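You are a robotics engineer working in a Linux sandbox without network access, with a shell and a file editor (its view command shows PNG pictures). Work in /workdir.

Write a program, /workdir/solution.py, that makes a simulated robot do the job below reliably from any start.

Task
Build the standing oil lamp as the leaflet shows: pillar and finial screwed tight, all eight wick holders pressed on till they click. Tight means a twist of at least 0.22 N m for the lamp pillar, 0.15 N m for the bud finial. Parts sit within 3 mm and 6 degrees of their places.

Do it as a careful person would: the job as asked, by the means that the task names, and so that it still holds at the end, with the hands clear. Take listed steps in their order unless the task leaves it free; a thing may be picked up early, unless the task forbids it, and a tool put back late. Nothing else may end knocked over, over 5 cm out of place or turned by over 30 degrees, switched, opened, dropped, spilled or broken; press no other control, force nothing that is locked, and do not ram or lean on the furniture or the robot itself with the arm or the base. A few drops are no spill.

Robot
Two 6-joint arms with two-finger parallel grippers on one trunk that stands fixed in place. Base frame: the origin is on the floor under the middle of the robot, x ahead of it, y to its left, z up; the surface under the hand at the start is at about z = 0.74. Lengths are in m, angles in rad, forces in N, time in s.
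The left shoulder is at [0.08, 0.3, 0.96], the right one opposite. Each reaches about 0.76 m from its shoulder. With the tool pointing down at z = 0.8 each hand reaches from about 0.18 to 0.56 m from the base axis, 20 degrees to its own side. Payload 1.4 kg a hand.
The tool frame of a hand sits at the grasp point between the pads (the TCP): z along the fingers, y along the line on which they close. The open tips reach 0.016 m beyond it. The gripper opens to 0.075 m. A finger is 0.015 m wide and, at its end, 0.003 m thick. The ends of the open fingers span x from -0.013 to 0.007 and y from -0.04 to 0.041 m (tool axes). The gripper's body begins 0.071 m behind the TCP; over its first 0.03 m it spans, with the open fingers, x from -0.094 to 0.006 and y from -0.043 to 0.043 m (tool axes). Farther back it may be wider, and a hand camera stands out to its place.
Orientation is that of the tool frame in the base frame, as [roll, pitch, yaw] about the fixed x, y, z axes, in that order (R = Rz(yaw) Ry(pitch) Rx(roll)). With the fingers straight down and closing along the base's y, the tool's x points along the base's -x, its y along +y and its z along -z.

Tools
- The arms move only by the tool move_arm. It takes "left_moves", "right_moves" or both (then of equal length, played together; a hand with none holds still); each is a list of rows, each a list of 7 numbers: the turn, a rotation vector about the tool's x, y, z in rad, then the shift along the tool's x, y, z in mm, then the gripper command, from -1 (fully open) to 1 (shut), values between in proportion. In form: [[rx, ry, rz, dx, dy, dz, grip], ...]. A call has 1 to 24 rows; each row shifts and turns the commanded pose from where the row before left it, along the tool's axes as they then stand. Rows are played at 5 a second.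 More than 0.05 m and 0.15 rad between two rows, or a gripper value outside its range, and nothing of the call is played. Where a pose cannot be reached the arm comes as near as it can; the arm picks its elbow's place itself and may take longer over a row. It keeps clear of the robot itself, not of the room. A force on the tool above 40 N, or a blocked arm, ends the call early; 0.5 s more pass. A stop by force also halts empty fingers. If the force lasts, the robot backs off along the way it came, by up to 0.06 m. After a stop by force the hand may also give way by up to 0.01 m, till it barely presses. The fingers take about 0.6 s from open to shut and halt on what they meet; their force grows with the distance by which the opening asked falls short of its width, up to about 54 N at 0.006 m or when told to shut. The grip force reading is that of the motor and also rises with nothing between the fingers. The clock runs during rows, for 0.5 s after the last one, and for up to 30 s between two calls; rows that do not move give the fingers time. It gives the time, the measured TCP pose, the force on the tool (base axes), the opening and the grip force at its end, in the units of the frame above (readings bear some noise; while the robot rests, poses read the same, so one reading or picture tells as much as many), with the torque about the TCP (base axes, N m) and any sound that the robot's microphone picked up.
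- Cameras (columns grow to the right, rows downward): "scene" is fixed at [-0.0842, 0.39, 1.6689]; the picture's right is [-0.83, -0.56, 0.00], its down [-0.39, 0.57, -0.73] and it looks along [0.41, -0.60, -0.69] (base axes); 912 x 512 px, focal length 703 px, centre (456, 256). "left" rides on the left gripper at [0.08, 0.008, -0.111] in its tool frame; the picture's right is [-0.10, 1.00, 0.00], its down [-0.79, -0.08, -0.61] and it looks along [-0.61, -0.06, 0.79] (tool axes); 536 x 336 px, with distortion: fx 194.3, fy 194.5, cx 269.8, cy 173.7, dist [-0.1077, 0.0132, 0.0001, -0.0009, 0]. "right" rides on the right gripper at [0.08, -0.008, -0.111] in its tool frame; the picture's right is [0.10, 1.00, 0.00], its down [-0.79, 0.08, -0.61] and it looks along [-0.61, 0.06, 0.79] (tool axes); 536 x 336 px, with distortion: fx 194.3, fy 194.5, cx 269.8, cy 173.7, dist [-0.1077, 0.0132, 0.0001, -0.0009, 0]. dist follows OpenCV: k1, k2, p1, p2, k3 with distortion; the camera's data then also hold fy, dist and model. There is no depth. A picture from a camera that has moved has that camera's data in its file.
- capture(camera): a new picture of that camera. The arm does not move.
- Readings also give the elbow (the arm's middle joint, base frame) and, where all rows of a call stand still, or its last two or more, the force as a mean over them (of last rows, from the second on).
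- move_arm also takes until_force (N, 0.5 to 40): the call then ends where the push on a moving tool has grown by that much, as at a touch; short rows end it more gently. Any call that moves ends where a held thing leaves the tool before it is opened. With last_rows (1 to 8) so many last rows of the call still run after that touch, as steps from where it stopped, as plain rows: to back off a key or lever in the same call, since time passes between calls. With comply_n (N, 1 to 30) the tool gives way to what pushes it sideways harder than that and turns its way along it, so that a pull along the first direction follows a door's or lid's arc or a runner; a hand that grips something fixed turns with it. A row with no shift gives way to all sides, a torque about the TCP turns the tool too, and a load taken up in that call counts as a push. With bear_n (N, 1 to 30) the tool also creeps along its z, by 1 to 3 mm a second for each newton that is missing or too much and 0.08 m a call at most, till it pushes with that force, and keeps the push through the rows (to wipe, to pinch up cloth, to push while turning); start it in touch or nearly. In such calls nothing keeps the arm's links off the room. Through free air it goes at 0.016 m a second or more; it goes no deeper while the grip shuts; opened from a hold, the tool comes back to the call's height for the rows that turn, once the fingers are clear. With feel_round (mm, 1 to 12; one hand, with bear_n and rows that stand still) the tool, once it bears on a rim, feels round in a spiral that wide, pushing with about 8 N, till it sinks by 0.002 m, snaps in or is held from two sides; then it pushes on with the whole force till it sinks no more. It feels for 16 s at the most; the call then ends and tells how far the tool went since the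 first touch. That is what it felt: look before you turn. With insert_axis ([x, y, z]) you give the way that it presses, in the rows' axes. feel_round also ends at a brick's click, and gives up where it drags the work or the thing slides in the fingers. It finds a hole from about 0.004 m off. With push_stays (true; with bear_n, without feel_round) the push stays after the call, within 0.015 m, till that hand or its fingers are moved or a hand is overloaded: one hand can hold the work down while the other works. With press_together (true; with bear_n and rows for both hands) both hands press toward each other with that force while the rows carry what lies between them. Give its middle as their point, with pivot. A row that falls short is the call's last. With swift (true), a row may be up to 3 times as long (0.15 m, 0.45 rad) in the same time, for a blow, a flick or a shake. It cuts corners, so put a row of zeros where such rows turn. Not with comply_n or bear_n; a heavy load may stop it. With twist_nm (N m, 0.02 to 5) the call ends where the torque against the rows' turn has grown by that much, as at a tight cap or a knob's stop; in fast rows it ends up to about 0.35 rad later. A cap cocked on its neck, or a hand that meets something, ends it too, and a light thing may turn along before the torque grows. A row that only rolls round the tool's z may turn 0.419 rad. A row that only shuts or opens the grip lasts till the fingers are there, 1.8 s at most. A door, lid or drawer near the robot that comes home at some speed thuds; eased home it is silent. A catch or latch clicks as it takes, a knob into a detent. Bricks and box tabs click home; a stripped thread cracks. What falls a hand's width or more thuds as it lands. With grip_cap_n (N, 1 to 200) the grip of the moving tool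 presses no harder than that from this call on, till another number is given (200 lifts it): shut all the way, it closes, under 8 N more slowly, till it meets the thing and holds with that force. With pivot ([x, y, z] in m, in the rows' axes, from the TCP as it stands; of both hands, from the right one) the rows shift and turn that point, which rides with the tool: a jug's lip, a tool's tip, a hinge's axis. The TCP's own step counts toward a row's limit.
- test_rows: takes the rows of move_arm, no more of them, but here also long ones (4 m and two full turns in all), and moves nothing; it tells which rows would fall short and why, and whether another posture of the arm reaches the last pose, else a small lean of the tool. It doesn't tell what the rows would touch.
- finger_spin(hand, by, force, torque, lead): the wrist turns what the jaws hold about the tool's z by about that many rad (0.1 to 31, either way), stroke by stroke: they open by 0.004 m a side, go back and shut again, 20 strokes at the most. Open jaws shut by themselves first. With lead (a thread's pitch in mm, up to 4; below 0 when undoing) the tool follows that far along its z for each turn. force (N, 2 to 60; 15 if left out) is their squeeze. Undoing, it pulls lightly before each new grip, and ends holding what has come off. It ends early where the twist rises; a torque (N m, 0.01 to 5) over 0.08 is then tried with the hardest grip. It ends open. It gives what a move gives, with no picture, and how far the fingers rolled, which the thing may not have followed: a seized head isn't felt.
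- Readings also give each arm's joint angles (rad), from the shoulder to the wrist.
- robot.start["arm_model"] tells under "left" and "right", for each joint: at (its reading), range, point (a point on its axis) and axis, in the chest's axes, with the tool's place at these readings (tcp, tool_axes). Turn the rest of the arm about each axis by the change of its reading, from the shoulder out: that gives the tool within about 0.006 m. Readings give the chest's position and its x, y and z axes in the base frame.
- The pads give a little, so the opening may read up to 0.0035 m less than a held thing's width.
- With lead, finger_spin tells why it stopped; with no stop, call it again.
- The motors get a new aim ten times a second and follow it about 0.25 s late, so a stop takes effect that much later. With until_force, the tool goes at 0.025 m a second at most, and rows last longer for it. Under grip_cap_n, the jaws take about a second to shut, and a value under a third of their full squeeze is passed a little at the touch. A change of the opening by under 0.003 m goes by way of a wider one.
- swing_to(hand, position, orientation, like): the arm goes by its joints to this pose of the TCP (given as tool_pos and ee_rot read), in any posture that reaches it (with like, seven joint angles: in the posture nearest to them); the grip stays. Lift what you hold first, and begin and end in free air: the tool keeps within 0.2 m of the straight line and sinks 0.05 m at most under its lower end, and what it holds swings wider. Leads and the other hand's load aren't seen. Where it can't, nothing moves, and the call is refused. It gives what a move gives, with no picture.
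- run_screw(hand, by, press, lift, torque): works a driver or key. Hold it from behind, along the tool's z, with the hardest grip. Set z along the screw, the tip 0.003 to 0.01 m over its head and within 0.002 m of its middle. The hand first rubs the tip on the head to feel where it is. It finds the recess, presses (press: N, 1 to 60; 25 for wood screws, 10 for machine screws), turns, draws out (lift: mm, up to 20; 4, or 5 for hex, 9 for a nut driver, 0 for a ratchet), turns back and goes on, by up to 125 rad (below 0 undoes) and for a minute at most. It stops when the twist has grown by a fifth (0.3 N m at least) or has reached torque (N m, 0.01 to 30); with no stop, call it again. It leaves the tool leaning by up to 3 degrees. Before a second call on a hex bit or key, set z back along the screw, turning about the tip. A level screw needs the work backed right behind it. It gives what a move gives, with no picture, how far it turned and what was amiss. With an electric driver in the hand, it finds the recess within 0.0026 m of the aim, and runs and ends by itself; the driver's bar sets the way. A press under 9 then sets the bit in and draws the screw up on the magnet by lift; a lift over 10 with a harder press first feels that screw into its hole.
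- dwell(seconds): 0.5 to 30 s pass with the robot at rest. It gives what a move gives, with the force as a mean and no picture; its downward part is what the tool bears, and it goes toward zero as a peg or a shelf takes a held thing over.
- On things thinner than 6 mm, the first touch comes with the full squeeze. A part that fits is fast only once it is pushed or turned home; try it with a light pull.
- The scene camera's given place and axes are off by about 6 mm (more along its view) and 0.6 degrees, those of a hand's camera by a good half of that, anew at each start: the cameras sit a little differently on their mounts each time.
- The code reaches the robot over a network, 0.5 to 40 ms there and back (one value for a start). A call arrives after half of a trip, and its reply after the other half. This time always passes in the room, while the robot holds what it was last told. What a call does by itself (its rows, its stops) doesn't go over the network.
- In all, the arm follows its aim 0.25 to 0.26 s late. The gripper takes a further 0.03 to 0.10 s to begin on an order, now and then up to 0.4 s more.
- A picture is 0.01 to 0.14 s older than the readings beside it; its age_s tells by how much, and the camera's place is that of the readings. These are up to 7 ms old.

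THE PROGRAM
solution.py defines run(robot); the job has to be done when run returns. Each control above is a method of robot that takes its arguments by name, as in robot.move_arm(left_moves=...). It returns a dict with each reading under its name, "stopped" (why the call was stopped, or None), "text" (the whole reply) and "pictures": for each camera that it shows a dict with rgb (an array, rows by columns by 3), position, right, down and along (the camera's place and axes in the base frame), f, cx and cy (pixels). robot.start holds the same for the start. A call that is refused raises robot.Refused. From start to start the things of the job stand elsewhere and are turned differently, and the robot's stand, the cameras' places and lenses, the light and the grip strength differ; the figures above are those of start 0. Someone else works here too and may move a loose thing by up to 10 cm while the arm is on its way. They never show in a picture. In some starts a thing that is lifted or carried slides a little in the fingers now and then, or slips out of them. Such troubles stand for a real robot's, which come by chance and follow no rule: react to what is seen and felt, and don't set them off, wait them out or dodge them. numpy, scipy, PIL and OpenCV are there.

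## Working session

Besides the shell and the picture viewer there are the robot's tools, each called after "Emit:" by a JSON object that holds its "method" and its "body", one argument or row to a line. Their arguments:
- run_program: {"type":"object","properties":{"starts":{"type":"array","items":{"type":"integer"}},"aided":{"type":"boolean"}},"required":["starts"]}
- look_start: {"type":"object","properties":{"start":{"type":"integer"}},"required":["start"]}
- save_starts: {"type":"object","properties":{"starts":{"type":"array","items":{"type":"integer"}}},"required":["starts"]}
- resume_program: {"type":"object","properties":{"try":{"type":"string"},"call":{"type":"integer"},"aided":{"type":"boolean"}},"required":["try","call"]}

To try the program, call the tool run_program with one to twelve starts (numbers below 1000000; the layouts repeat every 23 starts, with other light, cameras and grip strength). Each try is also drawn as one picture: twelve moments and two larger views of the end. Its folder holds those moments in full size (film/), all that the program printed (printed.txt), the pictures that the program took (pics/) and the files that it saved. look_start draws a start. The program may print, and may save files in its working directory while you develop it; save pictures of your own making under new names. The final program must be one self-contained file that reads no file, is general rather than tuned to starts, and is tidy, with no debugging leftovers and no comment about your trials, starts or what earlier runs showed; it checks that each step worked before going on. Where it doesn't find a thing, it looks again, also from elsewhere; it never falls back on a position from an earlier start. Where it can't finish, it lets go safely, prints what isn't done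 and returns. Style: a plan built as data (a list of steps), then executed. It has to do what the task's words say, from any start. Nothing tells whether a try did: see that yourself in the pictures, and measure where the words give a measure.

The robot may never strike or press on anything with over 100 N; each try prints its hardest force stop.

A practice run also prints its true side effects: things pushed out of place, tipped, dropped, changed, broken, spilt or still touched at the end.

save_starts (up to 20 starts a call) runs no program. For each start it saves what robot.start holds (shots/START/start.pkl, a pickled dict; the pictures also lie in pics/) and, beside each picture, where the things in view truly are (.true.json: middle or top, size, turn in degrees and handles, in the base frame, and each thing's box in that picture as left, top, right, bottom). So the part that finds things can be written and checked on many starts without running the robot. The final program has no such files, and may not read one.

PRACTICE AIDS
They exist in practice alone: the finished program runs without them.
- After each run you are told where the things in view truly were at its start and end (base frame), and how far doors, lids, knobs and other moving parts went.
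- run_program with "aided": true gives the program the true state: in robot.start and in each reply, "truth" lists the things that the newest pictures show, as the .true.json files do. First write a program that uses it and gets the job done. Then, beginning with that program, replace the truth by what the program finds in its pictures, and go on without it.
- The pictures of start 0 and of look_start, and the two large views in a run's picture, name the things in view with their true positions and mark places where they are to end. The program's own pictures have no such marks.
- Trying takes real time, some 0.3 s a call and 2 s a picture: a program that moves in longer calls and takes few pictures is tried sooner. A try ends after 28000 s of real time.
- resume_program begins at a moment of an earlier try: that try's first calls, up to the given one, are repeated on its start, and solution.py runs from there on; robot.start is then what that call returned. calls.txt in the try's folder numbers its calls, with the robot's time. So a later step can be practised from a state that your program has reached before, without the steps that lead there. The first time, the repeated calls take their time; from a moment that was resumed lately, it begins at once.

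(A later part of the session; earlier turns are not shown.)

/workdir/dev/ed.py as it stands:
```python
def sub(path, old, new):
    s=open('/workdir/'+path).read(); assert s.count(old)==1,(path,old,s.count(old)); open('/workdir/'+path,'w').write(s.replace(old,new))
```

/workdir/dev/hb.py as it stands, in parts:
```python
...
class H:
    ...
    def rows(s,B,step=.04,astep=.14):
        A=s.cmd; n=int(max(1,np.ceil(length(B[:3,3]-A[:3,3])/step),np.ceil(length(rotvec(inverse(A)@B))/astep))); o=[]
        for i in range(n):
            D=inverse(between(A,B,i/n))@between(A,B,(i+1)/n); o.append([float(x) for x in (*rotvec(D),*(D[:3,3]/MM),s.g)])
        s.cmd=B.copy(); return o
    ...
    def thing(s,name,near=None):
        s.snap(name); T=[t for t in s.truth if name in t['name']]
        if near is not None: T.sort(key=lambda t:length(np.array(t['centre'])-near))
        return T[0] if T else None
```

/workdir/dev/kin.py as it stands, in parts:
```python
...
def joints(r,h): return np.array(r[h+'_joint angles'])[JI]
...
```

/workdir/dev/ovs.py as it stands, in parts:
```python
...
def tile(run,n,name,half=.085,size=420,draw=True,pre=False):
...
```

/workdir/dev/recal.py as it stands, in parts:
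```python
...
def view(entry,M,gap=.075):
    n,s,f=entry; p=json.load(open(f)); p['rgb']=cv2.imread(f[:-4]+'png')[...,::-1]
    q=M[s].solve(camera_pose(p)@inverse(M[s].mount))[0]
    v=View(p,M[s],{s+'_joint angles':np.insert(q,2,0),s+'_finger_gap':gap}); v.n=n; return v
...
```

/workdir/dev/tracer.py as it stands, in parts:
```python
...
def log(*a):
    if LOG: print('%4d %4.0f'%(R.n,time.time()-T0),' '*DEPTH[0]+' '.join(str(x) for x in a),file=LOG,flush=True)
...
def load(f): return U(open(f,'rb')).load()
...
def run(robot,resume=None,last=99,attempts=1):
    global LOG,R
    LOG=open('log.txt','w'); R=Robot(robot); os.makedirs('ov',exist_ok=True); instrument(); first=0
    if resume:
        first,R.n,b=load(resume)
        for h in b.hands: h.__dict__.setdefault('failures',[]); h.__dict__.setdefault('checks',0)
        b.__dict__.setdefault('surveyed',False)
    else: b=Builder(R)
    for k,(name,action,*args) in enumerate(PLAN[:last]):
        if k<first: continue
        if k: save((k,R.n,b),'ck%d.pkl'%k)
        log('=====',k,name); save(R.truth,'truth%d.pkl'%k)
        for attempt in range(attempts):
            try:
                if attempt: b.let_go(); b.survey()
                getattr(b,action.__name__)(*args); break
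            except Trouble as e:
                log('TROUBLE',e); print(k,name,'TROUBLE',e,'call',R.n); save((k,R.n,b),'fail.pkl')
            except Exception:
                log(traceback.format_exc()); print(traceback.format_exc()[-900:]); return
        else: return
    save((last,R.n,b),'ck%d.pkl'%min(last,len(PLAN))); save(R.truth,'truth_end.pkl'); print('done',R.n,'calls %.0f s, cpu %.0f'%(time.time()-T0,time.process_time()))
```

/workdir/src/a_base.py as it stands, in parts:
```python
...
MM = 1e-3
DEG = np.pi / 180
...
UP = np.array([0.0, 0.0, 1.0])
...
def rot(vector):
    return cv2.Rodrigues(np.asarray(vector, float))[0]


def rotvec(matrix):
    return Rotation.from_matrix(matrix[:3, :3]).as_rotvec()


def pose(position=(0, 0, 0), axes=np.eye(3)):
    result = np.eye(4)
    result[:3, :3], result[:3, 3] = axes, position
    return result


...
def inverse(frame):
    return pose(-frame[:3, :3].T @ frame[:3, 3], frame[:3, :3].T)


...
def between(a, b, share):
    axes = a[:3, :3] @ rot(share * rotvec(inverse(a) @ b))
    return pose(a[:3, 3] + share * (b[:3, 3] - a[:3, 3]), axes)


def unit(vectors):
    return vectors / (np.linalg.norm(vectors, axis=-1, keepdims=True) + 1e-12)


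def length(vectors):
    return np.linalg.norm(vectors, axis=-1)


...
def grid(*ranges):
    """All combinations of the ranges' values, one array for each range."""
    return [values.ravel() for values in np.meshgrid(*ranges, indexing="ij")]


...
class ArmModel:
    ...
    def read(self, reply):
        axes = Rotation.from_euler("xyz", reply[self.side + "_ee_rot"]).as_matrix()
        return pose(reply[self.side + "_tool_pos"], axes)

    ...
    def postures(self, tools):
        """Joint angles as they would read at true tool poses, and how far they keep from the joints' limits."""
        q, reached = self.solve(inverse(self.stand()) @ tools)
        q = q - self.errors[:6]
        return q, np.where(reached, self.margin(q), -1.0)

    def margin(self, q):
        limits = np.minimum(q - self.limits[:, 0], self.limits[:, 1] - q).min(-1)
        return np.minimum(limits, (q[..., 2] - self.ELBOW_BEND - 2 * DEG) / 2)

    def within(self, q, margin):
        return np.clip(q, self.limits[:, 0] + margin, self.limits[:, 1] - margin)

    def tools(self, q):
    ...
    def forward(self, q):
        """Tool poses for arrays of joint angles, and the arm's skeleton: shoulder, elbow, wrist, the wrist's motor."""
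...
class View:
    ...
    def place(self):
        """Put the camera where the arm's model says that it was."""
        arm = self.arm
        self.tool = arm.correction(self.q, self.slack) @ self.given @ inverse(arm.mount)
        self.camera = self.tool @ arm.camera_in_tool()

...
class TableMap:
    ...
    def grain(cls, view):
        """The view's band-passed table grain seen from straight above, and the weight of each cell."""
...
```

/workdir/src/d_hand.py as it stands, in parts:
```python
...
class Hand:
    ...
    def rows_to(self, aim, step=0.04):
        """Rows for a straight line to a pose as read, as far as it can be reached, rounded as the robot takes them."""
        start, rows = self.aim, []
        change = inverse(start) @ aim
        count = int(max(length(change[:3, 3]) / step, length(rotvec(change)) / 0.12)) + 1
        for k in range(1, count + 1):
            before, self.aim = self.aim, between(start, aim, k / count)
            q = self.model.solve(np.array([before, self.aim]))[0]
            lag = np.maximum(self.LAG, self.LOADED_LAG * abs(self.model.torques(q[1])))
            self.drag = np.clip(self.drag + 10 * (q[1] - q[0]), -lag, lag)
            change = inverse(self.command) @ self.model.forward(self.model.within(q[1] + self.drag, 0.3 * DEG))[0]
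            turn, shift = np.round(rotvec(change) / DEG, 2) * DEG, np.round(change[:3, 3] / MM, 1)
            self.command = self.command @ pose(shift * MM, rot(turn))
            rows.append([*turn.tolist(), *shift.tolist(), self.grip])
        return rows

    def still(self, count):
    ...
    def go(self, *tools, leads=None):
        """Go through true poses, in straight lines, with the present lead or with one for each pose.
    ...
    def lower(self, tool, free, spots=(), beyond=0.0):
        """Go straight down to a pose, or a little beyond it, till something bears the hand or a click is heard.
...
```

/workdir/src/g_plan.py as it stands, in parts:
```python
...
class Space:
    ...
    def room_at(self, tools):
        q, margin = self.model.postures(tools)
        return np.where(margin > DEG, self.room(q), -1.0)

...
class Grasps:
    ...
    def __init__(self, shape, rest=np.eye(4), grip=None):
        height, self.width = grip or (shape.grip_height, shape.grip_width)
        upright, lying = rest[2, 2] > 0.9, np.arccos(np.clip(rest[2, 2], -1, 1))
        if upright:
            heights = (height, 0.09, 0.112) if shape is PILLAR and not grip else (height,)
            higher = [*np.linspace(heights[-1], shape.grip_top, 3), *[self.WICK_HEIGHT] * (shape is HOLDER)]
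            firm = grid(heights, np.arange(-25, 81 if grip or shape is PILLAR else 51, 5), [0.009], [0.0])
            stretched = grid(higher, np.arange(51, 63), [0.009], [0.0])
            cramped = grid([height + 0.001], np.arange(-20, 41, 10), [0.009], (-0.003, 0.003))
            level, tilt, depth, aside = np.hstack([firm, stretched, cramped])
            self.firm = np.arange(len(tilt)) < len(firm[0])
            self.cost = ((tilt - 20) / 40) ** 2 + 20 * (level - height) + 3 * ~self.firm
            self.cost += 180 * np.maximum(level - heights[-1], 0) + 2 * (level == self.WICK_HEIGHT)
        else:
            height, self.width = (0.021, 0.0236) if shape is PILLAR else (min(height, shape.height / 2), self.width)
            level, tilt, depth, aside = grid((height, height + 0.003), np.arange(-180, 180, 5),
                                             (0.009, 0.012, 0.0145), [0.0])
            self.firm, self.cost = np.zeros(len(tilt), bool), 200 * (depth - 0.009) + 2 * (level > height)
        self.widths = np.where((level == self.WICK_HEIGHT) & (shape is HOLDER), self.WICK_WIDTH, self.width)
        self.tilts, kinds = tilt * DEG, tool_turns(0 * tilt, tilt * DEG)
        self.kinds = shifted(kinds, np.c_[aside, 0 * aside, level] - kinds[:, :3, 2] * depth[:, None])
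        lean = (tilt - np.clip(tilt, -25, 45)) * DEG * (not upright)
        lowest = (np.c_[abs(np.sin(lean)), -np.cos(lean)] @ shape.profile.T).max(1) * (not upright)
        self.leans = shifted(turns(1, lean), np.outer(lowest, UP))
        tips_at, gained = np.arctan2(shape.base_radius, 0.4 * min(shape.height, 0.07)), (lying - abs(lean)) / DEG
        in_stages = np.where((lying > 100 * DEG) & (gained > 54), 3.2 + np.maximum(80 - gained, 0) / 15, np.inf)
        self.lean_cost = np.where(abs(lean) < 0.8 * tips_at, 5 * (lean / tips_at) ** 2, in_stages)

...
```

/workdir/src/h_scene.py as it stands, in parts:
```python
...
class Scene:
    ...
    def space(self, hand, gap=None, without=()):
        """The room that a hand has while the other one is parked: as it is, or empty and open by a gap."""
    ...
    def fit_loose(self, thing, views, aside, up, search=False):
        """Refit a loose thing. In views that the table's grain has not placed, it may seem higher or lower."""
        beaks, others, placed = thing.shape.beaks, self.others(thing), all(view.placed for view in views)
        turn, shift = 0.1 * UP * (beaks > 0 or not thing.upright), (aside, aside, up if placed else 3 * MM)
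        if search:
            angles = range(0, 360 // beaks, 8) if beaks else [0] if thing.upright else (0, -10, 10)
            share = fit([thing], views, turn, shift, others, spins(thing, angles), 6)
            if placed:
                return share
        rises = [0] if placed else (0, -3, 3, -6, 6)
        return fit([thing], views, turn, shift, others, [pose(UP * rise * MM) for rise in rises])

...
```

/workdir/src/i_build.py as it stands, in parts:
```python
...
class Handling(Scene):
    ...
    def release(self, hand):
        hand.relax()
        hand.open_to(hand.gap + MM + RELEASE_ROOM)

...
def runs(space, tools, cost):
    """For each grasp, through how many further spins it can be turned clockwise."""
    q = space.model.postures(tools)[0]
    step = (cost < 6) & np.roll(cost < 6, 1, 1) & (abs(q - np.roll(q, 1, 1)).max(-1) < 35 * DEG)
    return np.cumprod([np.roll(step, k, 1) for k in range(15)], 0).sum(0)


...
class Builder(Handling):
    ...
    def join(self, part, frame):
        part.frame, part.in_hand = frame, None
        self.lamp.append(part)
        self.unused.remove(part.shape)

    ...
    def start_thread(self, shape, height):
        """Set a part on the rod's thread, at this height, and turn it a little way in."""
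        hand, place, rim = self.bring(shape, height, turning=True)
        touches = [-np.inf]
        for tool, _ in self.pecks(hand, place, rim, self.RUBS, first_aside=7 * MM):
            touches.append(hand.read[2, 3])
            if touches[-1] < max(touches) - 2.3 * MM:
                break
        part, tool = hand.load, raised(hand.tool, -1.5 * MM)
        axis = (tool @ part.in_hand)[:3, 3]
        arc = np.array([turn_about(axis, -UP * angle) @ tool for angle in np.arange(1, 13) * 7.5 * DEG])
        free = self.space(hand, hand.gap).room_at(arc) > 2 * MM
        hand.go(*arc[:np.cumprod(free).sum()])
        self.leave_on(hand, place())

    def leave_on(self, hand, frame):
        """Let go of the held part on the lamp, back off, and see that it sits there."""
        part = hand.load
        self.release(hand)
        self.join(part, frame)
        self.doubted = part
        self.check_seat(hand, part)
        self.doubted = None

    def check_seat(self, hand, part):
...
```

```bash
cd /workdir && ls runs/*/joints.txt | wc -l; cat > /tmp/mine.py <<'EOF'
import numpy as np,glob
np.set_printoptions(precision=1,suppress=True,linewidth=200)
for f in sorted(glob.glob('runs/*/joints.txt')):
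    try: d=np.loadtxt(f,ndmin=2)
    except Exception as e: continue
    if d.shape[1]<20: continue
    q=d[:,2:8]; e=d[:,14:20]
    s=f[5:-11]
    out=[]
    for lo,hi in((70,76),(76,80),(80,83),(83,86),(86,99)):
        k=(q[:,3]>lo)&(q[:,3]<=hi)
        if k.any():
            j=np.flatnonzero(k)[np.argmax(e[k,3])]
            out.append('%d-%d n%d max%.1f(el%.0f)'%(lo,hi,k.sum(),e[j,3],q[j,2]))
    print(s,' | '.join(out))
EOF
timeout 100 python3 /tmp/mine.py; python3 - <<'EOF'
import pickle,glob,numpy as np
st=pickle.load(open(sorted(glob.glob('/workdir/shots/*/start.pkl'))[0],'rb'))
print(np.round(np.degrees(st['arm_model']['right']['range']),1))
EOF
```

```text
49
022_start7 
024_start1 70-76 n26 max0.9(el96) | 76-80 n10 max0.8(el109) | 80-83 n4 max-0.1(el90) | 83-86 n1 max0.0(el75) | 86-99 n1 max-0.7(el91)
024_start13 70-76 n134 max5.7(el16) | 76-80 n13 max1.8(el109) | 80-83 n21 max1.7(el90) | 83-86 n1 max0.0(el82)
024_start15 70-76 n29 max1.4(el59) | 76-80 n8 max0.8(el91) | 80-83 n6 max0.7(el89)
024_start19 70-76 n148 max2.6(el30) | 76-80 n106 max3.3(el26) | 80-83 n21 max3.8(el29) | 83-86 n6 max1.1(el57) | 86-99 n4 max1.3(el108)
024_start2 70-76 n134 max2.4(el63) | 76-80 n17 max2.3(el57) | 80-83 n2 max0.2(el109) | 83-86 n7 max0.5(el90)
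024_start4 70-76 n36 max1.2(el88) | 76-80 n11 max1.1(el90) | 80-83 n3 max0.4(el96) | 83-86 n4 max0.3(el109)
024_start7 70-76 n85 max2.6(el37) | 76-80 n30 max0.8(el88) | 80-83 n11 max5.3(el18) | 83-86 n13 max0.9(el91) | 86-99 n2 max0.0(el102)
024_start9 70-76 n23 max1.4(el113) | 76-80 n8 max1.0(el96) | 80-83 n10 max1.1(el90) | 83-86 n1 max0.0(el83) | 86-99 n1 max0.0(el88)
030_start0 70-76 n8 max0.6(el89) | 80-83 n2 max0.0(el105)
030_start10 70-76 n11 max0.6(el89) | 80-83 n1 max0.0(el88) | 83-86 n1 max0.0(el80)
030_start11 70-76 n9 max0.5(el111) | 80-83 n2 max0.0(el103)
030_start12 70-76 n9 max0.4(el111) | 80-83 n1 max0.0(el67)
030_start3 70-76 n11 max0.7(el111) | 83-86 n1 max0.0(el60)
030_start5 70-76 n8 max0.8(el89) | 76-80 n2 max-0.5(el100)
030_start6 70-76 n16 max0.7(el111) | 76-80 n6 max0.7(el96) | 80-83 n8 max0.6(el109)
030_start8 70-76 n8 max0.5(el111) | 80-83 n2 max0.0(el104)
031_start1 70-76 n10 max0.5(el89) | 76-80 n1 max-0.7(el102) | 83-86 n1 max0.0(el75)
031_start13 70-76 n68 max0.8(el88) | 76-80 n19 max0.8(el96) | 80-83 n28 max0.5(el89) | 83-86 n1 max0.0(el82)
031_start2 70-76 n77 max0.8(el82) | 76-80 n67 max0.5(el78) | 83-86 n2 max0.0(el95)
031_start20 70-76 n20 max0.5(el89) | 76-80 n6 max0.6(el96) | 80-83 n4 max0.3(el90) | 83-86 n6 max0.5(el90)
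031_start3 70-76 n113 max1.9(el57) | 76-80 n59 max1.3(el52) | 80-83 n2 max-1.0(el40) | 83-86 n7 max1.2(el40)
031_start4 70-76 n104 max1.4(el74) | 76-80 n64 max1.0(el65) | 80-83 n4 max0.4(el59)
031_start6 70-76 n28 max1.4(el86) | 76-80 n8 max0.6(el96) | 80-83 n9 max0.4(el90)
031_start9 70-76 n16 max0.6(el89) | 76-80 n6 max0.8(el97) | 80-83 n8 max0.4(el90) | 83-86 n1 max0.0(el83) | 86-99 n1 max0.0(el88)
036_start0 70-76 n8 max0.6(el111) | 80-83 n2 max0.0(el105)
037_start1 70-76 n8 max0.6(el89) | 76-80 n1 max-0.9(el102) | 83-86 n1 max0.0(el75)
037_start13 70-76 n8 max0.7(el111) | 80-83 n1 max0.0(el94) | 83-86 n1 max0.0(el82)
037_start18 70-76 n8 max0.6(el89) | 80-83 n1 max0.0(el95) | 83-86 n1 max0.0(el84)
037_start20 70-76 n9 max0.5(el111) | 83-86 n1 max0.0(el80) | 86-99 n1 max0.0(el17)
037_start32 70-76 n8 max0.7(el111) | 80-83 n1 max0.0(el87) | 83-86 n3 max1.1(el17)
037_start36 70-76 n8 max0.7(el111) | 80-83 n1 max0.0(el94) | 83-86 n1 max0.0(el83)
037_start43 70-76 n9 max0.5(el111) | 80-83 n1 max0.0(el92)
037_start9 70-76 n8 max0.5(el89) | 80-83 n2 max1.2(el20) | 83-86 n1 max0.0(el83) | 86-99 n1 max0.0(el88)
040_start0 70-76 n123 max1.3(el84) | 76-80 n7 max1.0(el56) | 80-83 n2 max0.0(el105)
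040_start15 70-76 n88 max1.7(el71) | 76-80 n7 max0.2(el53) | 80-83 n3 max0.3(el63)
040_start18 70-76 n117 max1.5(el44) | 76-80 n3 max0.3(el36) | 80-83 n3 max1.1(el35) | 83-86 n1 max0.0(el84)
040_start19 70-76 n142 max1.7(el59) | 76-80 n54 max1.7(el59) | 80-83 n8 max0.4(el59) | 83-86 n2 max3.8(el18)
040_start32 70-76 n14 max0.5(el113) | 76-80 n6 max0.9(el96) | 80-83 n10 max0.5(el90) | 83-86 n1 max0.0(el83)
040_start36 70-76 n32 max0.8(el29) | 76-80 n9 max0.4(el108) | 80-83 n14 max0.5(el90) | 83-86 n1 max0.0(el83)
040_start43 70-76 n12 max0.5(el111) | 80-83 n1 max0.0(el92)
040_start7 70-76 n57 max1.3(el52) | 76-80 n21 max1.0(el47) | 80-83 n7 max1.4(el43) | 83-86 n6 max0.5(el90)
043_start239 70-76 n8 max0.4(el111) | 80-83 n1 max0.0(el88) | 83-86 n1 max0.0(el80)
043_start241 70-76 n10 max0.8(el49) | 80-83 n2 max0.0(el101)
043_start243 70-76 n8 max0.6(el89) | 80-83 n2 max0.0(el94)
044_start239 70-76 n8 max0.5(el111) | 80-83 n1 max0.0(el88) | 83-86 n3 max0.1(el17)
044_start241 70-76 n30 max0.8(el49) | 76-80 n7 max0.6(el96) | 80-83 n6 max0.3(el109)
044_start243 70-76 n8 max0.6(el89) | 80-83 n2 max0.0(el94)
044_start32 70-76 n8 max0.6(el89) | 80-83 n1 max0.0(el87) | 83-86 n3 max0.8(el17)
[[-148.  173.]
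 [ -88.  118.]
 [   0.    0.]
 [   2.  175.]
 [ -88.   88.]
 [   2.  178.]
 [-118.  118.]]
```

```bash
cd /workdir && cat > /tmp/zeros.py <<'EOF'
import sys,glob,pickle
sys.path.insert(0,'/workdir/dev')
import tracer
from tracer import *
for f in sorted(glob.glob('runs/0[2-4]*/ck1.pkl')):
    if not any(s in f for s in ('024_','031_start3/','040_','044_','037_start20','037_start9')): continue
    try:
        k,n,b=load(f)
        print(f[5:-8],*[ '%s %s'%(h.side[0],h.model.errors[:6]/DEG) for h in b.hands])
    except Exception as e: print(f,'x',str(e)[:60])
EOF
OMP_NUM_THREADS=1 timeout 200 python3 /tmp/zeros.py
```

```text
024_start1 r [ 2.2  0.2 -0.1 -1.3  0.2 -2.2] l [-1.6  0.2  0.4  4.2 -0.  -0. ]
024_start13 r [ 0.3 -0.2  1.5 -0.4  0.1 -2.8] l [-0.   0.5  0.4  1.4  1.   5.7]
024_start15 r [ 1.9  0.3  0.2 -1.2  0.   3. ] l [-2.5  0.6  0.   4.9 -1.9  1.3]
024_start19 r [-1.6  0.1  0.7  1.8  2.8 -0.1] l [ 3.1 -1.   0.5 -6.   1.4 -0.6]
024_start2 r [-1.3  0.1  0.2  2.7  0.1  2.3] l [ 1.7  0.3  0.3 -2.6  0.7 -2.2]
024_start4 r [-1.9  0.5  0.2  2.  -0.2  1. ] l [ 1.9  0.2  0.4 -4.7 -0.5  1.9]
024_start7 r [ 2.5  0.3 -0.5 -4.2  0.5 -0.3] l [-2.2  0.1 -0.   2.8 -0.8 -3.2]
024_start9 r [-0.5  0.4  0.8  0.1  0.5 -1.3] l [ 0.9  0.4  0.4 -1.5  0.2  1.8]
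031_start3 r [-0.8 -0.2  0.2  1.5 -0.3 -2.8] l [ 0.8  0.4 -0.2 -1.  -0.7  2.4]
037_start20 r [ 1.2  0.2 -0.2 -2.8 -0.2 -0.2] l [-1.4  0.6  0.2  0.4 -1.3 -1.3]
037_start9 r [-0.5  0.6  0.2  0.6  0.5 -1.3] l [ 0.9  0.4  0.2 -1.2  0.1  1.8]
040_start0 r [ 1.8 -0.4  0.4 -3.4 -0.4 -3.9] l [-3.   0.1 -0.1  3.3 -3.1  1.3]
040_start15 r [ 1.8  0.3  0.5 -1.4 -0.   2.9] l [-2.4  0.6  0.2  4.7 -1.9  1.3]
040_start18 r [-1.4  0.3  0.1 -0.1 -1.5 -1.6] l [ 1.5 -0.3 -0.2 -3.4  0.9  1.6]
040_start19 r [-1.7  0.1  0.4  2.1  2.8 -0.1] l [ 3.1 -0.9  0.3 -5.8  1.4 -0.6]
040_start32 r [-0.5  0.3  0.4  0.7  0.4 -1.4] l [ 0.8  0.4  0.4 -1.4  0.2  1.6]
040_start36 r [ 0.2 -0.4  1.2  0.   0.1 -2.3] l [0.1 0.5 0.5 1.2 0.9 5.6]
040_start43 r [ 1.2  0.2 -0.2 -2.7 -0.2  0. ] l [-1.4  0.5  0.2  0.5 -1.4 -1.2]
040_start7 r [ 2.5  0.1 -0.3 -4.2  0.5 -0.3] l [-2.2  0.  -0.1  3.  -0.8 -3.2]
044_start239 r [-0.6  0.4  0.4  0.5  0.5 -1. ] l [ 0.9  0.4  0.2 -1.3  0.1  1.6]
044_start241 r [-1.5 -0.8  0.6  5.   0.6 -3.1] l [ 1.4  0.1  0.2  0.3 -0.8  1.7]
044_start243 r [ 0.4 -0.5  0.7  0.5  0.2 -2.4] l [0.  0.5 0.3 1.4 0.9 5.5]
044_start32 r [-0.5  0.4  0.4  0.6  0.4 -1.4] l [ 0.8  0.3  0.5 -1.5  0.2  1.6]
```

```bash
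cd /workdir && cat > /tmp/e1.py <<'EOF'
import sys
sys.path.insert(0,'/workdir/dev')
from ed import sub
sub('src/a_base.py','''    def margin(self, q):
        limits = np.minimum(q - self.limits[:, 0], self.limits[:, 1] - q).min(-1)
        return np.minimum(limits, (q[..., 2] - self.ELBOW_BEND - 2 * DEG) / 2)
''','''    def margin(self, q):
        """A joint's zero error takes from its range; the wrist's does so the more, the straighter the arm is."""
        bend, zeros = q[..., 2] - self.ELBOW_BEND, np.tile(self.errors[:6], q.shape[:-1] + (1,))
        zeros[..., 3] /= np.sin(np.clip(bend, 12 * DEG, 90 * DEG))
        low, high = q + np.minimum(zeros, 0) - self.limits[:, 0], self.limits[:, 1] - q - np.maximum(zeros, 0)
        return np.minimum(np.minimum(low, high).min(-1), (bend - 2 * DEG) / 2)
''')
sub('src/d_hand.py','''            change = inverse(self.command) @ self.model.forward(self.model.within(q[1] + self.drag, 0.3 * DEG))[0]
            turn, shift = np.round(rotvec(change) / DEG, 2) * DEG, np.round(change[:3, 3] / MM, 1)
            self.command = self.command @ pose(shift * MM, rot(turn))
            rows.append([*turn.tolist(), *shift.tolist(), self.grip])
        return rows
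''','''            command = self.model.forward(self.model.within(q[1] + self.drag, 0.3 * DEG))[0]
            for left in range(steps_between(self.command, command, 0.049, 0.148), 0, -1):
                change = inverse(self.command) @ between(self.command, command, 1 / left)
                turn, shift = np.round(rotvec(change) / DEG, 2) * DEG, np.round(change[:3, 3] / MM, 1)
                self.command = self.command @ pose(shift * MM, rot(turn))
                rows.append([*turn.tolist(), *shift.tolist(), self.grip])
        return rows
''')
sub('src/d_hand.py','''        start, rows = self.aim, []
        change = inverse(start) @ aim
        count = int(max(length(change[:3, 3]) / step, length(rotvec(change)) / 0.12)) + 1
''','''        start, rows, count = self.aim, [], steps_between(self.aim, aim, step, 0.12)
''')
sub('src/a_base.py','''def unit(vectors):''','''def steps_between(a, b, shift, turn):
    """How many steps of at most this shift and this turn lead from one pose to another."""
    change = inverse(a) @ b
    return int(max(length(change[:3, 3]) / shift, length(rotvec(change)) / turn)) + 1


def unit(vectors):''')
sub('src/i_build.py','''        free = self.space(hand, hand.gap).room_at(arc) > 2 * MM
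        hand.go(*arc[:np.cumprod(free).sum()])
        self.leave_on(hand, place())

    def leave_on(self, hand, frame):
        """Let go of the held part on the lamp, back off, and see that it sits there."""
        part = hand.load
        self.release(hand)
        self.join(part, frame)
        self.doubted = part
        self.check_seat(hand, part)
''','''        free = (self.space(hand, hand.gap).room_at(arc) > 2 * MM) & (hand.model.postures(arc)[1] > 6 * DEG)
        self.leave_on(hand, place(), arc[:np.cumprod(free).sum()])

    def leave_on(self, hand, frame, arc=()):
        """Leave the held part on the lamp, after turning it through some poses, and see that it sits there."""
        part, hand.load = hand.load, None
        self.join(part, frame)
        self.doubted = part
        hand.go(*arc)
        self.release(hand)
        self.check_seat(hand, part)
''')
sub('src/i_build.py','''    q = space.model.postures(tools)[0]
    step = (cost < 6) & np.roll(cost < 6, 1, 1) & (abs(q - np.roll(q, 1, 1)).max(-1) < 35 * DEG)
''','''    q, margin = space.model.postures(tools)
    easy = (cost < 6) & (margin > 4 * DEG)
    step = easy & np.roll(easy, 1, 1) & (abs(q - np.roll(q, 1, 1)).max(-1) < 35 * DEG)
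''')
sub('src/h_scene.py','''        """Refit a loose thing. In views that the table's grain has not placed, it may seem higher or lower."""
        beaks, others, placed = thing.shape.beaks, self.others(thing), all(view.placed for view in views)
        turn, shift = 0.1 * UP * (beaks > 0 or not thing.upright), (aside, aside, up if placed else 3 * MM)
''','''        """Refit a loose thing. It may seem higher or lower in flat views, and in those that the grain has not placed."""
        beaks, others = thing.shape.beaks, self.others(thing)
        flat = any(unit(view.eye - thing.position)[2] < np.sin(30 * DEG) for view in views)
        placed, aside = all(view.placed for view in views) and not flat, max(aside, 2.5 * MM * flat)
        turn, shift = 0.1 * UP * (beaks > 0 or not thing.upright), (aside, aside, up if placed else 3 * MM)
''')
EOF
python3 /tmp/e1.py && cat > /tmp/elev.py <<'EOF'
import sys,glob,pickle,re
sys.path.insert(0,'/workdir/dev')
import tracer
from tracer import *
for run in ('044_start239','044_start243','044_start32','040_start19','040_start0','040_start36'):
    out=[]
    for line in open('runs/%s/log.txt'%run):
        m=re.search(r' fit (\S+?) ?@\[(.*?)\]/\S+ 1 \[(v\d+(?: v\d+)?)\]',line)
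        if not m: continue
        p=np.array(m.group(2).split(),float)/1e3
        if p[2]>0.765: continue
        e=[]
        for v in m.group(3).split():
            try: view=load('runs/%s/ov/%s.pkl'%(run,v[1:]))[0]
            except Exception: continue
            e.append('%.0f%s'%(np.arcsin(unit(view.eye-p)[2])/DEG,'' if getattr(view,'placed',True) else 'u'))
        s='%s:%s'%(m.group(1)[:4],'/'.join(e))
        if not out or out[-1]!=s: out.append(s)
    print(run,' '.join(out[:70]))
EOF
OMP_NUM_THREADS=1 timeout 250 python3 /tmp/elev.py
```

```text
044_start239 foot:54/46 thre:25/25 thre:21 thre:13u thre:16 thre:25/25 thre:20 thre:12u thre:11u thre:14
044_start243 foot:53/45
044_start32 foot:54/47 thre:26u/26u thre:22u thre:12u thre:16u thre:26u/26u thre:22u thre:12u thre:14u
040_start19 foot:53/45 foot:58 foot:59 knop:19/58 knop:52 ribb:85/66 pill:31/31 pill:50 five:67/29 five:43 balu:84/44 thre:25/24 thre:26 thre:19 fini:39/20 fini:34 fini:25 fini:24
040_start0 foot:37/70 foot:67 foot:68 knop:58/20 knop:55 ribb:66/17 ribb:55 pill:31/31 pill:57 five:39/77 five:44 five:76/28 five:44 five:36 balu:47/37 balu:43 thre:44/35 thre:43 thre:36 fini:67/20 fini:38
040_start36 foot:55/47 foot:52 foot:53 knop:61/22 knop:46 ribb:87/40 ribb:45 pill:33/33 pill:45 pill:37 five:81/50 five:34 five:70/31 five:38 five:30 balu:69/31 balu:37 thre:36/35 thre:25 thre:16 thre:15 fini:41/21 fini:29 fini:18
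```

```bash
cd /workdir && cat > /tmp/e2.py <<'EOF'
import sys
sys.path.insert(0,'/workdir/dev')
from ed import sub
sub('src/h_scene.py','''        """Refit a loose thing. It may seem higher or lower in flat views, and in those that the grain has not placed."""''','''        """Refit a loose thing. It may seem higher or lower in flat views, and in those not placed by the grain."""''')
sub('src/h_scene.py','flat = any(unit(view.eye - thing.position)[2] < np.sin(30 * DEG) for view in views)','flat = all(unit(view.eye - thing.position)[2] < np.sin(28 * DEG) for view in views)')
sub('src/g_plan.py','''            stretched = grid(higher, np.arange(51, 63), [0.009], [0.0])
            cramped = grid([height + 0.001], np.arange(-20, 41, 10), [0.009], (-0.003, 0.003))
            level, tilt, depth, aside = np.hstack([firm, stretched, cramped])
            self.firm = np.arange(len(tilt)) < len(firm[0])
            self.cost = ((tilt - 20) / 40) ** 2 + 20 * (level - height) + 3 * ~self.firm
''','''            stretched = grid(higher, np.arange(51, 63), [0.009], [0.0])
            deeper = grid(higher, np.arange(52, 63, 3), [0.009], [0.003])
            cramped = grid([height + 0.001], np.arange(-20, 41, 10), [0.009], (-0.003, 0.003))
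            level, tilt, depth, aside = np.hstack([firm, stretched, deeper, cramped])
            self.firm = np.arange(len(tilt)) < len(firm[0])
            self.cost = ((tilt - 20) / 40) ** 2 + 20 * (level - height) + ~self.firm * (3 - (tilt > 50) * aside / 0.002)
''')
EOF
python3 /tmp/e2.py && cat dev/far3.py | head -40; cat dev/dry.py | head -30
```

```text
import sys; sys.path.insert(0,'/workdir/dev')
from recal import *
import tracer
run,shape,nums,key=sys.argv[1],eval(sys.argv[2]),eval(sys.argv[3]),sys.argv[4]
start=int(run.split('start')[1]); st,M=models(start if os.path.exists('shots/%d'%start) else start%23)
cache='/tmp/far_%s.pkl'%run
if os.path.exists(cache): E,loose=tracer.load(cache); [setattr(M[s],'errors',E[s]) for s in M]
else:
    V=tour(run,M); T=TableMap(); T.calibrate(V); bench=Bench(V); loose,_=Finder(bench,V).find([*SHAPES,*[HOLDER]*7]); tracer.save(({s:M[s].errors for s in M},loose),cache)
F={f[0]:f for f in files(run)}
W=[view(F[n],M,shape.grip_width+.01) for n in nums]
t=max((t for t in loose if t.shape is shape),key=lambda t:t.position[0]); print(run,'survey',t.position*1e3)
others=[x for x in loose if x is not t and length(x.position-t.position)<.2]
angles=range(0,120,8) if shape.beaks else [0]
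print(fit([t],W[:2],0.1*UP*(shape.beaks>0),(5*MM,5*MM,3*MM),others,spins(t,angles),6),'inspect',t.position*1e3)
print(fit([t],W[:2],0.1*UP*(shape.beaks>0),(5*MM,5*MM,3*MM),others,[pose(UP*z*MM) for z in (0,-3,3)],4),'again',t.position*1e3)
for w in W[:2]: tracer.overlay(w,[t],'view/%s%d.jpg'%(key,w.n))
for w in W[2:]:
    ray=unit(t.middle-w.eye); D=3*MM*np.eye(3)-2*MM*np.outer(ray,ray)
    print(w.n,fit([t],[w],0.1*UP*(shape.beaks>0),D,others,[pose(UP*z*MM) for z in (0,-3,3)]),'near',t.position*1e3,'middle in tool',apply(inverse(w.tool),t.middle)*1e3)
    tracer.overlay(w,[t],'view/%s%d.jpg'%(key,w.n))
ims=[cv2.imread('view/%s%s.jpg'%(key,w.n))[90:440,340:740] for w in W]
ims+=[0*ims[0]]*(4-len(ims))
cv2.imwrite('view/%s.png'%key,np.hstack(ims))
"""Plan a whole job from a survey checkpoint without the robot."""
import sys,time; sys.path.insert(0,'/workdir/dev')
import tracer
from tracer import *
class Dry(Builder):
    def travel(s,hand,tool):
        space=s.space(hand); ent=space.way_out(tool)[::-1]; lv=space.way_out(hand.tool)
        q=hand.model.postures(np.array([lv[-1],ent[0]]))[0]
        if space.route(*q) is None: s.out.append('NOWAY')
        s.put(hand,tool)
    def put(s,hand,tool):
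        r=hand.as_read(tool); hand.reply=dict(hand.reply); hand.reply[hand.side+'_tool_pos']=r[:3,3]; hand.reply[hand.side+'_ee_rot']=Rotation.from_matrix(r[:3,:3]).as_euler('xyz')
    def gap(s,hand,g): hand.reply=dict(hand.reply); hand.reply[hand.side+'_finger_gap']=g
    def inspect(s,hand,thing):
        try: s.viewpoints(hand,thing.middle,thing.shape.radius)
        except Trouble: s.out.append('NOVIEW')
    def pick(s,m):
        h,t=m.hand,m.thing; tool=t.frame@m.grasp; q,mg=h.model.postures(tool); sp=s.space(h,m.opening,[t])
        room=clearance(h.model,q[None],sp.gap,sp.points)[0]; own=own_clearance(h.model,q[None],sp.gap)[0]
        on=m.grasp[:3,3]+m.grasp[:3,2]*.009
        tag='%s%s%.0f'%('' if m.final else 'BRUSH' if m.end is None else 'relay',h.side[0].upper(),m.cost)
        if m.cost>8 or not m.final: tag+='(%s%s t%.0f h%.0f m%.0f e%.0f r%.1f o%.1f)'%('' if t.upright else 'lying ',np.int32(t.position[:2]*1e3),np.arccos(-tool[2,2])/DEG,on[2]*1e3,mg/DEG,q[2]/DEG,room*1e3,own*1e3)
        s.out.append(tag); s.gap(h,m.width+PICK_ROOM)
        if FULL: s.travel(h,raised(tool,HOVER))
        s.put(h,raised(tool,HOVER)); s.gap(h,m.width)
        t.in_hand=inverse(m.grasp); t.rest=shifted(t.frame,-s.bench.floor(t.middle)); s.loose.remove(t); h.load=t
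    def put_down(s,h,end):
        t=h.load
        if FULL: s.travel(h,raised(end@inverse(t.in_hand),HOVER))
        h.load=None; t.frame=pose(s.bench.floor(end[:3,3]),rot(UP*heading(end[:,0]))) if end[2,2]>.8 else end; s.loose.append(t)
```

```bash
cd /workdir && python3 - <<'EOF'
s=open('dev/tracer.py').read()
s=s.replace("log(traceback.format_exc()); print(traceback.format_exc()[-900:]); return","log(traceback.format_exc()); print(traceback.format_exc()[-600:])")
open('dev/tracer.py','w').write(s)
EOF
cat > solution.py <<'EOF'
import sys
sys.path.insert(0,'/workdir/dev')
import tracer
def run(robot):
    tracer.run(robot,attempts=5)
EOF
tail -22 dev/dry.py; cp -r src src_047
```

```text
        h.load=None; s.join(t,place)
    def slide_on(s,shape,height):
        h,place,rim=s.bring(shape,height); s.drop(h,place(),rim+.014)
    def screw_on(s,shape,height,thread,grip,torque):
        h,place,rim=s.bring(shape,height+thread,True); s.drop(h,place(),rim+.014); p=s.part(shape)
        h,g,span=s.stroke(p,grip,height); s.out.append('%s%.0fdeg'%(h.side[0],span/DEG)); p.frame=s.seat(height,0)
    def press_on(s,m,dish,pin): s.drop(m.hand,pose(apply(dish.frame,pin),m.end[:3,:3]),.02)
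    def turn_dish(s,dish,angle):
        s.out.append('TURN%.0f'%(angle/DEG)); T=turn_about(dish.position,UP*angle)
        for p in s.on_dish(dish): p.frame=T@p.frame
    def align_dishes(s): pass
    def park_hands(s): pass
FULL='full' in sys.argv
for f in sys.argv[1:]:
    if f=='full': continue
    k,n,b=load('runs/%s/ck1.pkl'%f); b.__class__=Dry; P_=b.bench.points; on=(abs(P_[:,2]-.752)<1e-6)&(inset(b.bench.board,Bench.BOARD,P_)>-1e-4); P_[on]=apply(b.bench.board,apply(inverse(b.bench.board),P_[on])*((83/86,177/180,1) if f<'025' else 1)); b.out=[]; t0=time.time()
    for h in b.hands: h.failures=[]; h.checks=0; h.slack=np.zeros(6); h.offset=np.eye(4)
    for name,action,*args in PLAN[1:-1]:
        b.out.append('|'+(args[0].name[:4] if args and action.__name__!='press_holder' else ''))
        try: getattr(b,action.__name__)(*args)
        except Trouble as e: b.out.append('TROUBLE %s'%e); break
    print(f,' '.join(b.out),'%.0fs'%(time.time()-t0),flush=True)
```

```bash
cd /workdir && export OMP_NUM_THREADS=1; (timeout 240 python3 dev/dry.py 044_start241 2>&1 | tail -5 &  timeout 240 python3 dev/dry.py 044_start239 2>&1 | tail -5; wait)
```

```text
044_start241 |drip R2 |knop R1 |ribb R1 |pill R0 r144deg |five R2 | R3 | R3 | R3 | R2 | R3 |balu R1 |thre R2 | R4 | R5 | R6 | |fini R1 r120deg 49s
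044_start239 |drip R4 |knop L1 |ribb L2 |pill L2 l108deg |five L3 | R4 | L4 | R3 | L3 | TURN48 L4 |balu L2 |thre relayR9([ 758 -245] t55 h19 m11 e38 r40.0 o10.3) L3 | L3 | TURN48 L7 | TURN48 relayR14([741 -90] t56 h19 m7 e29 r12.8 o7.6) L3 | |fini R7 l120deg 53s
```

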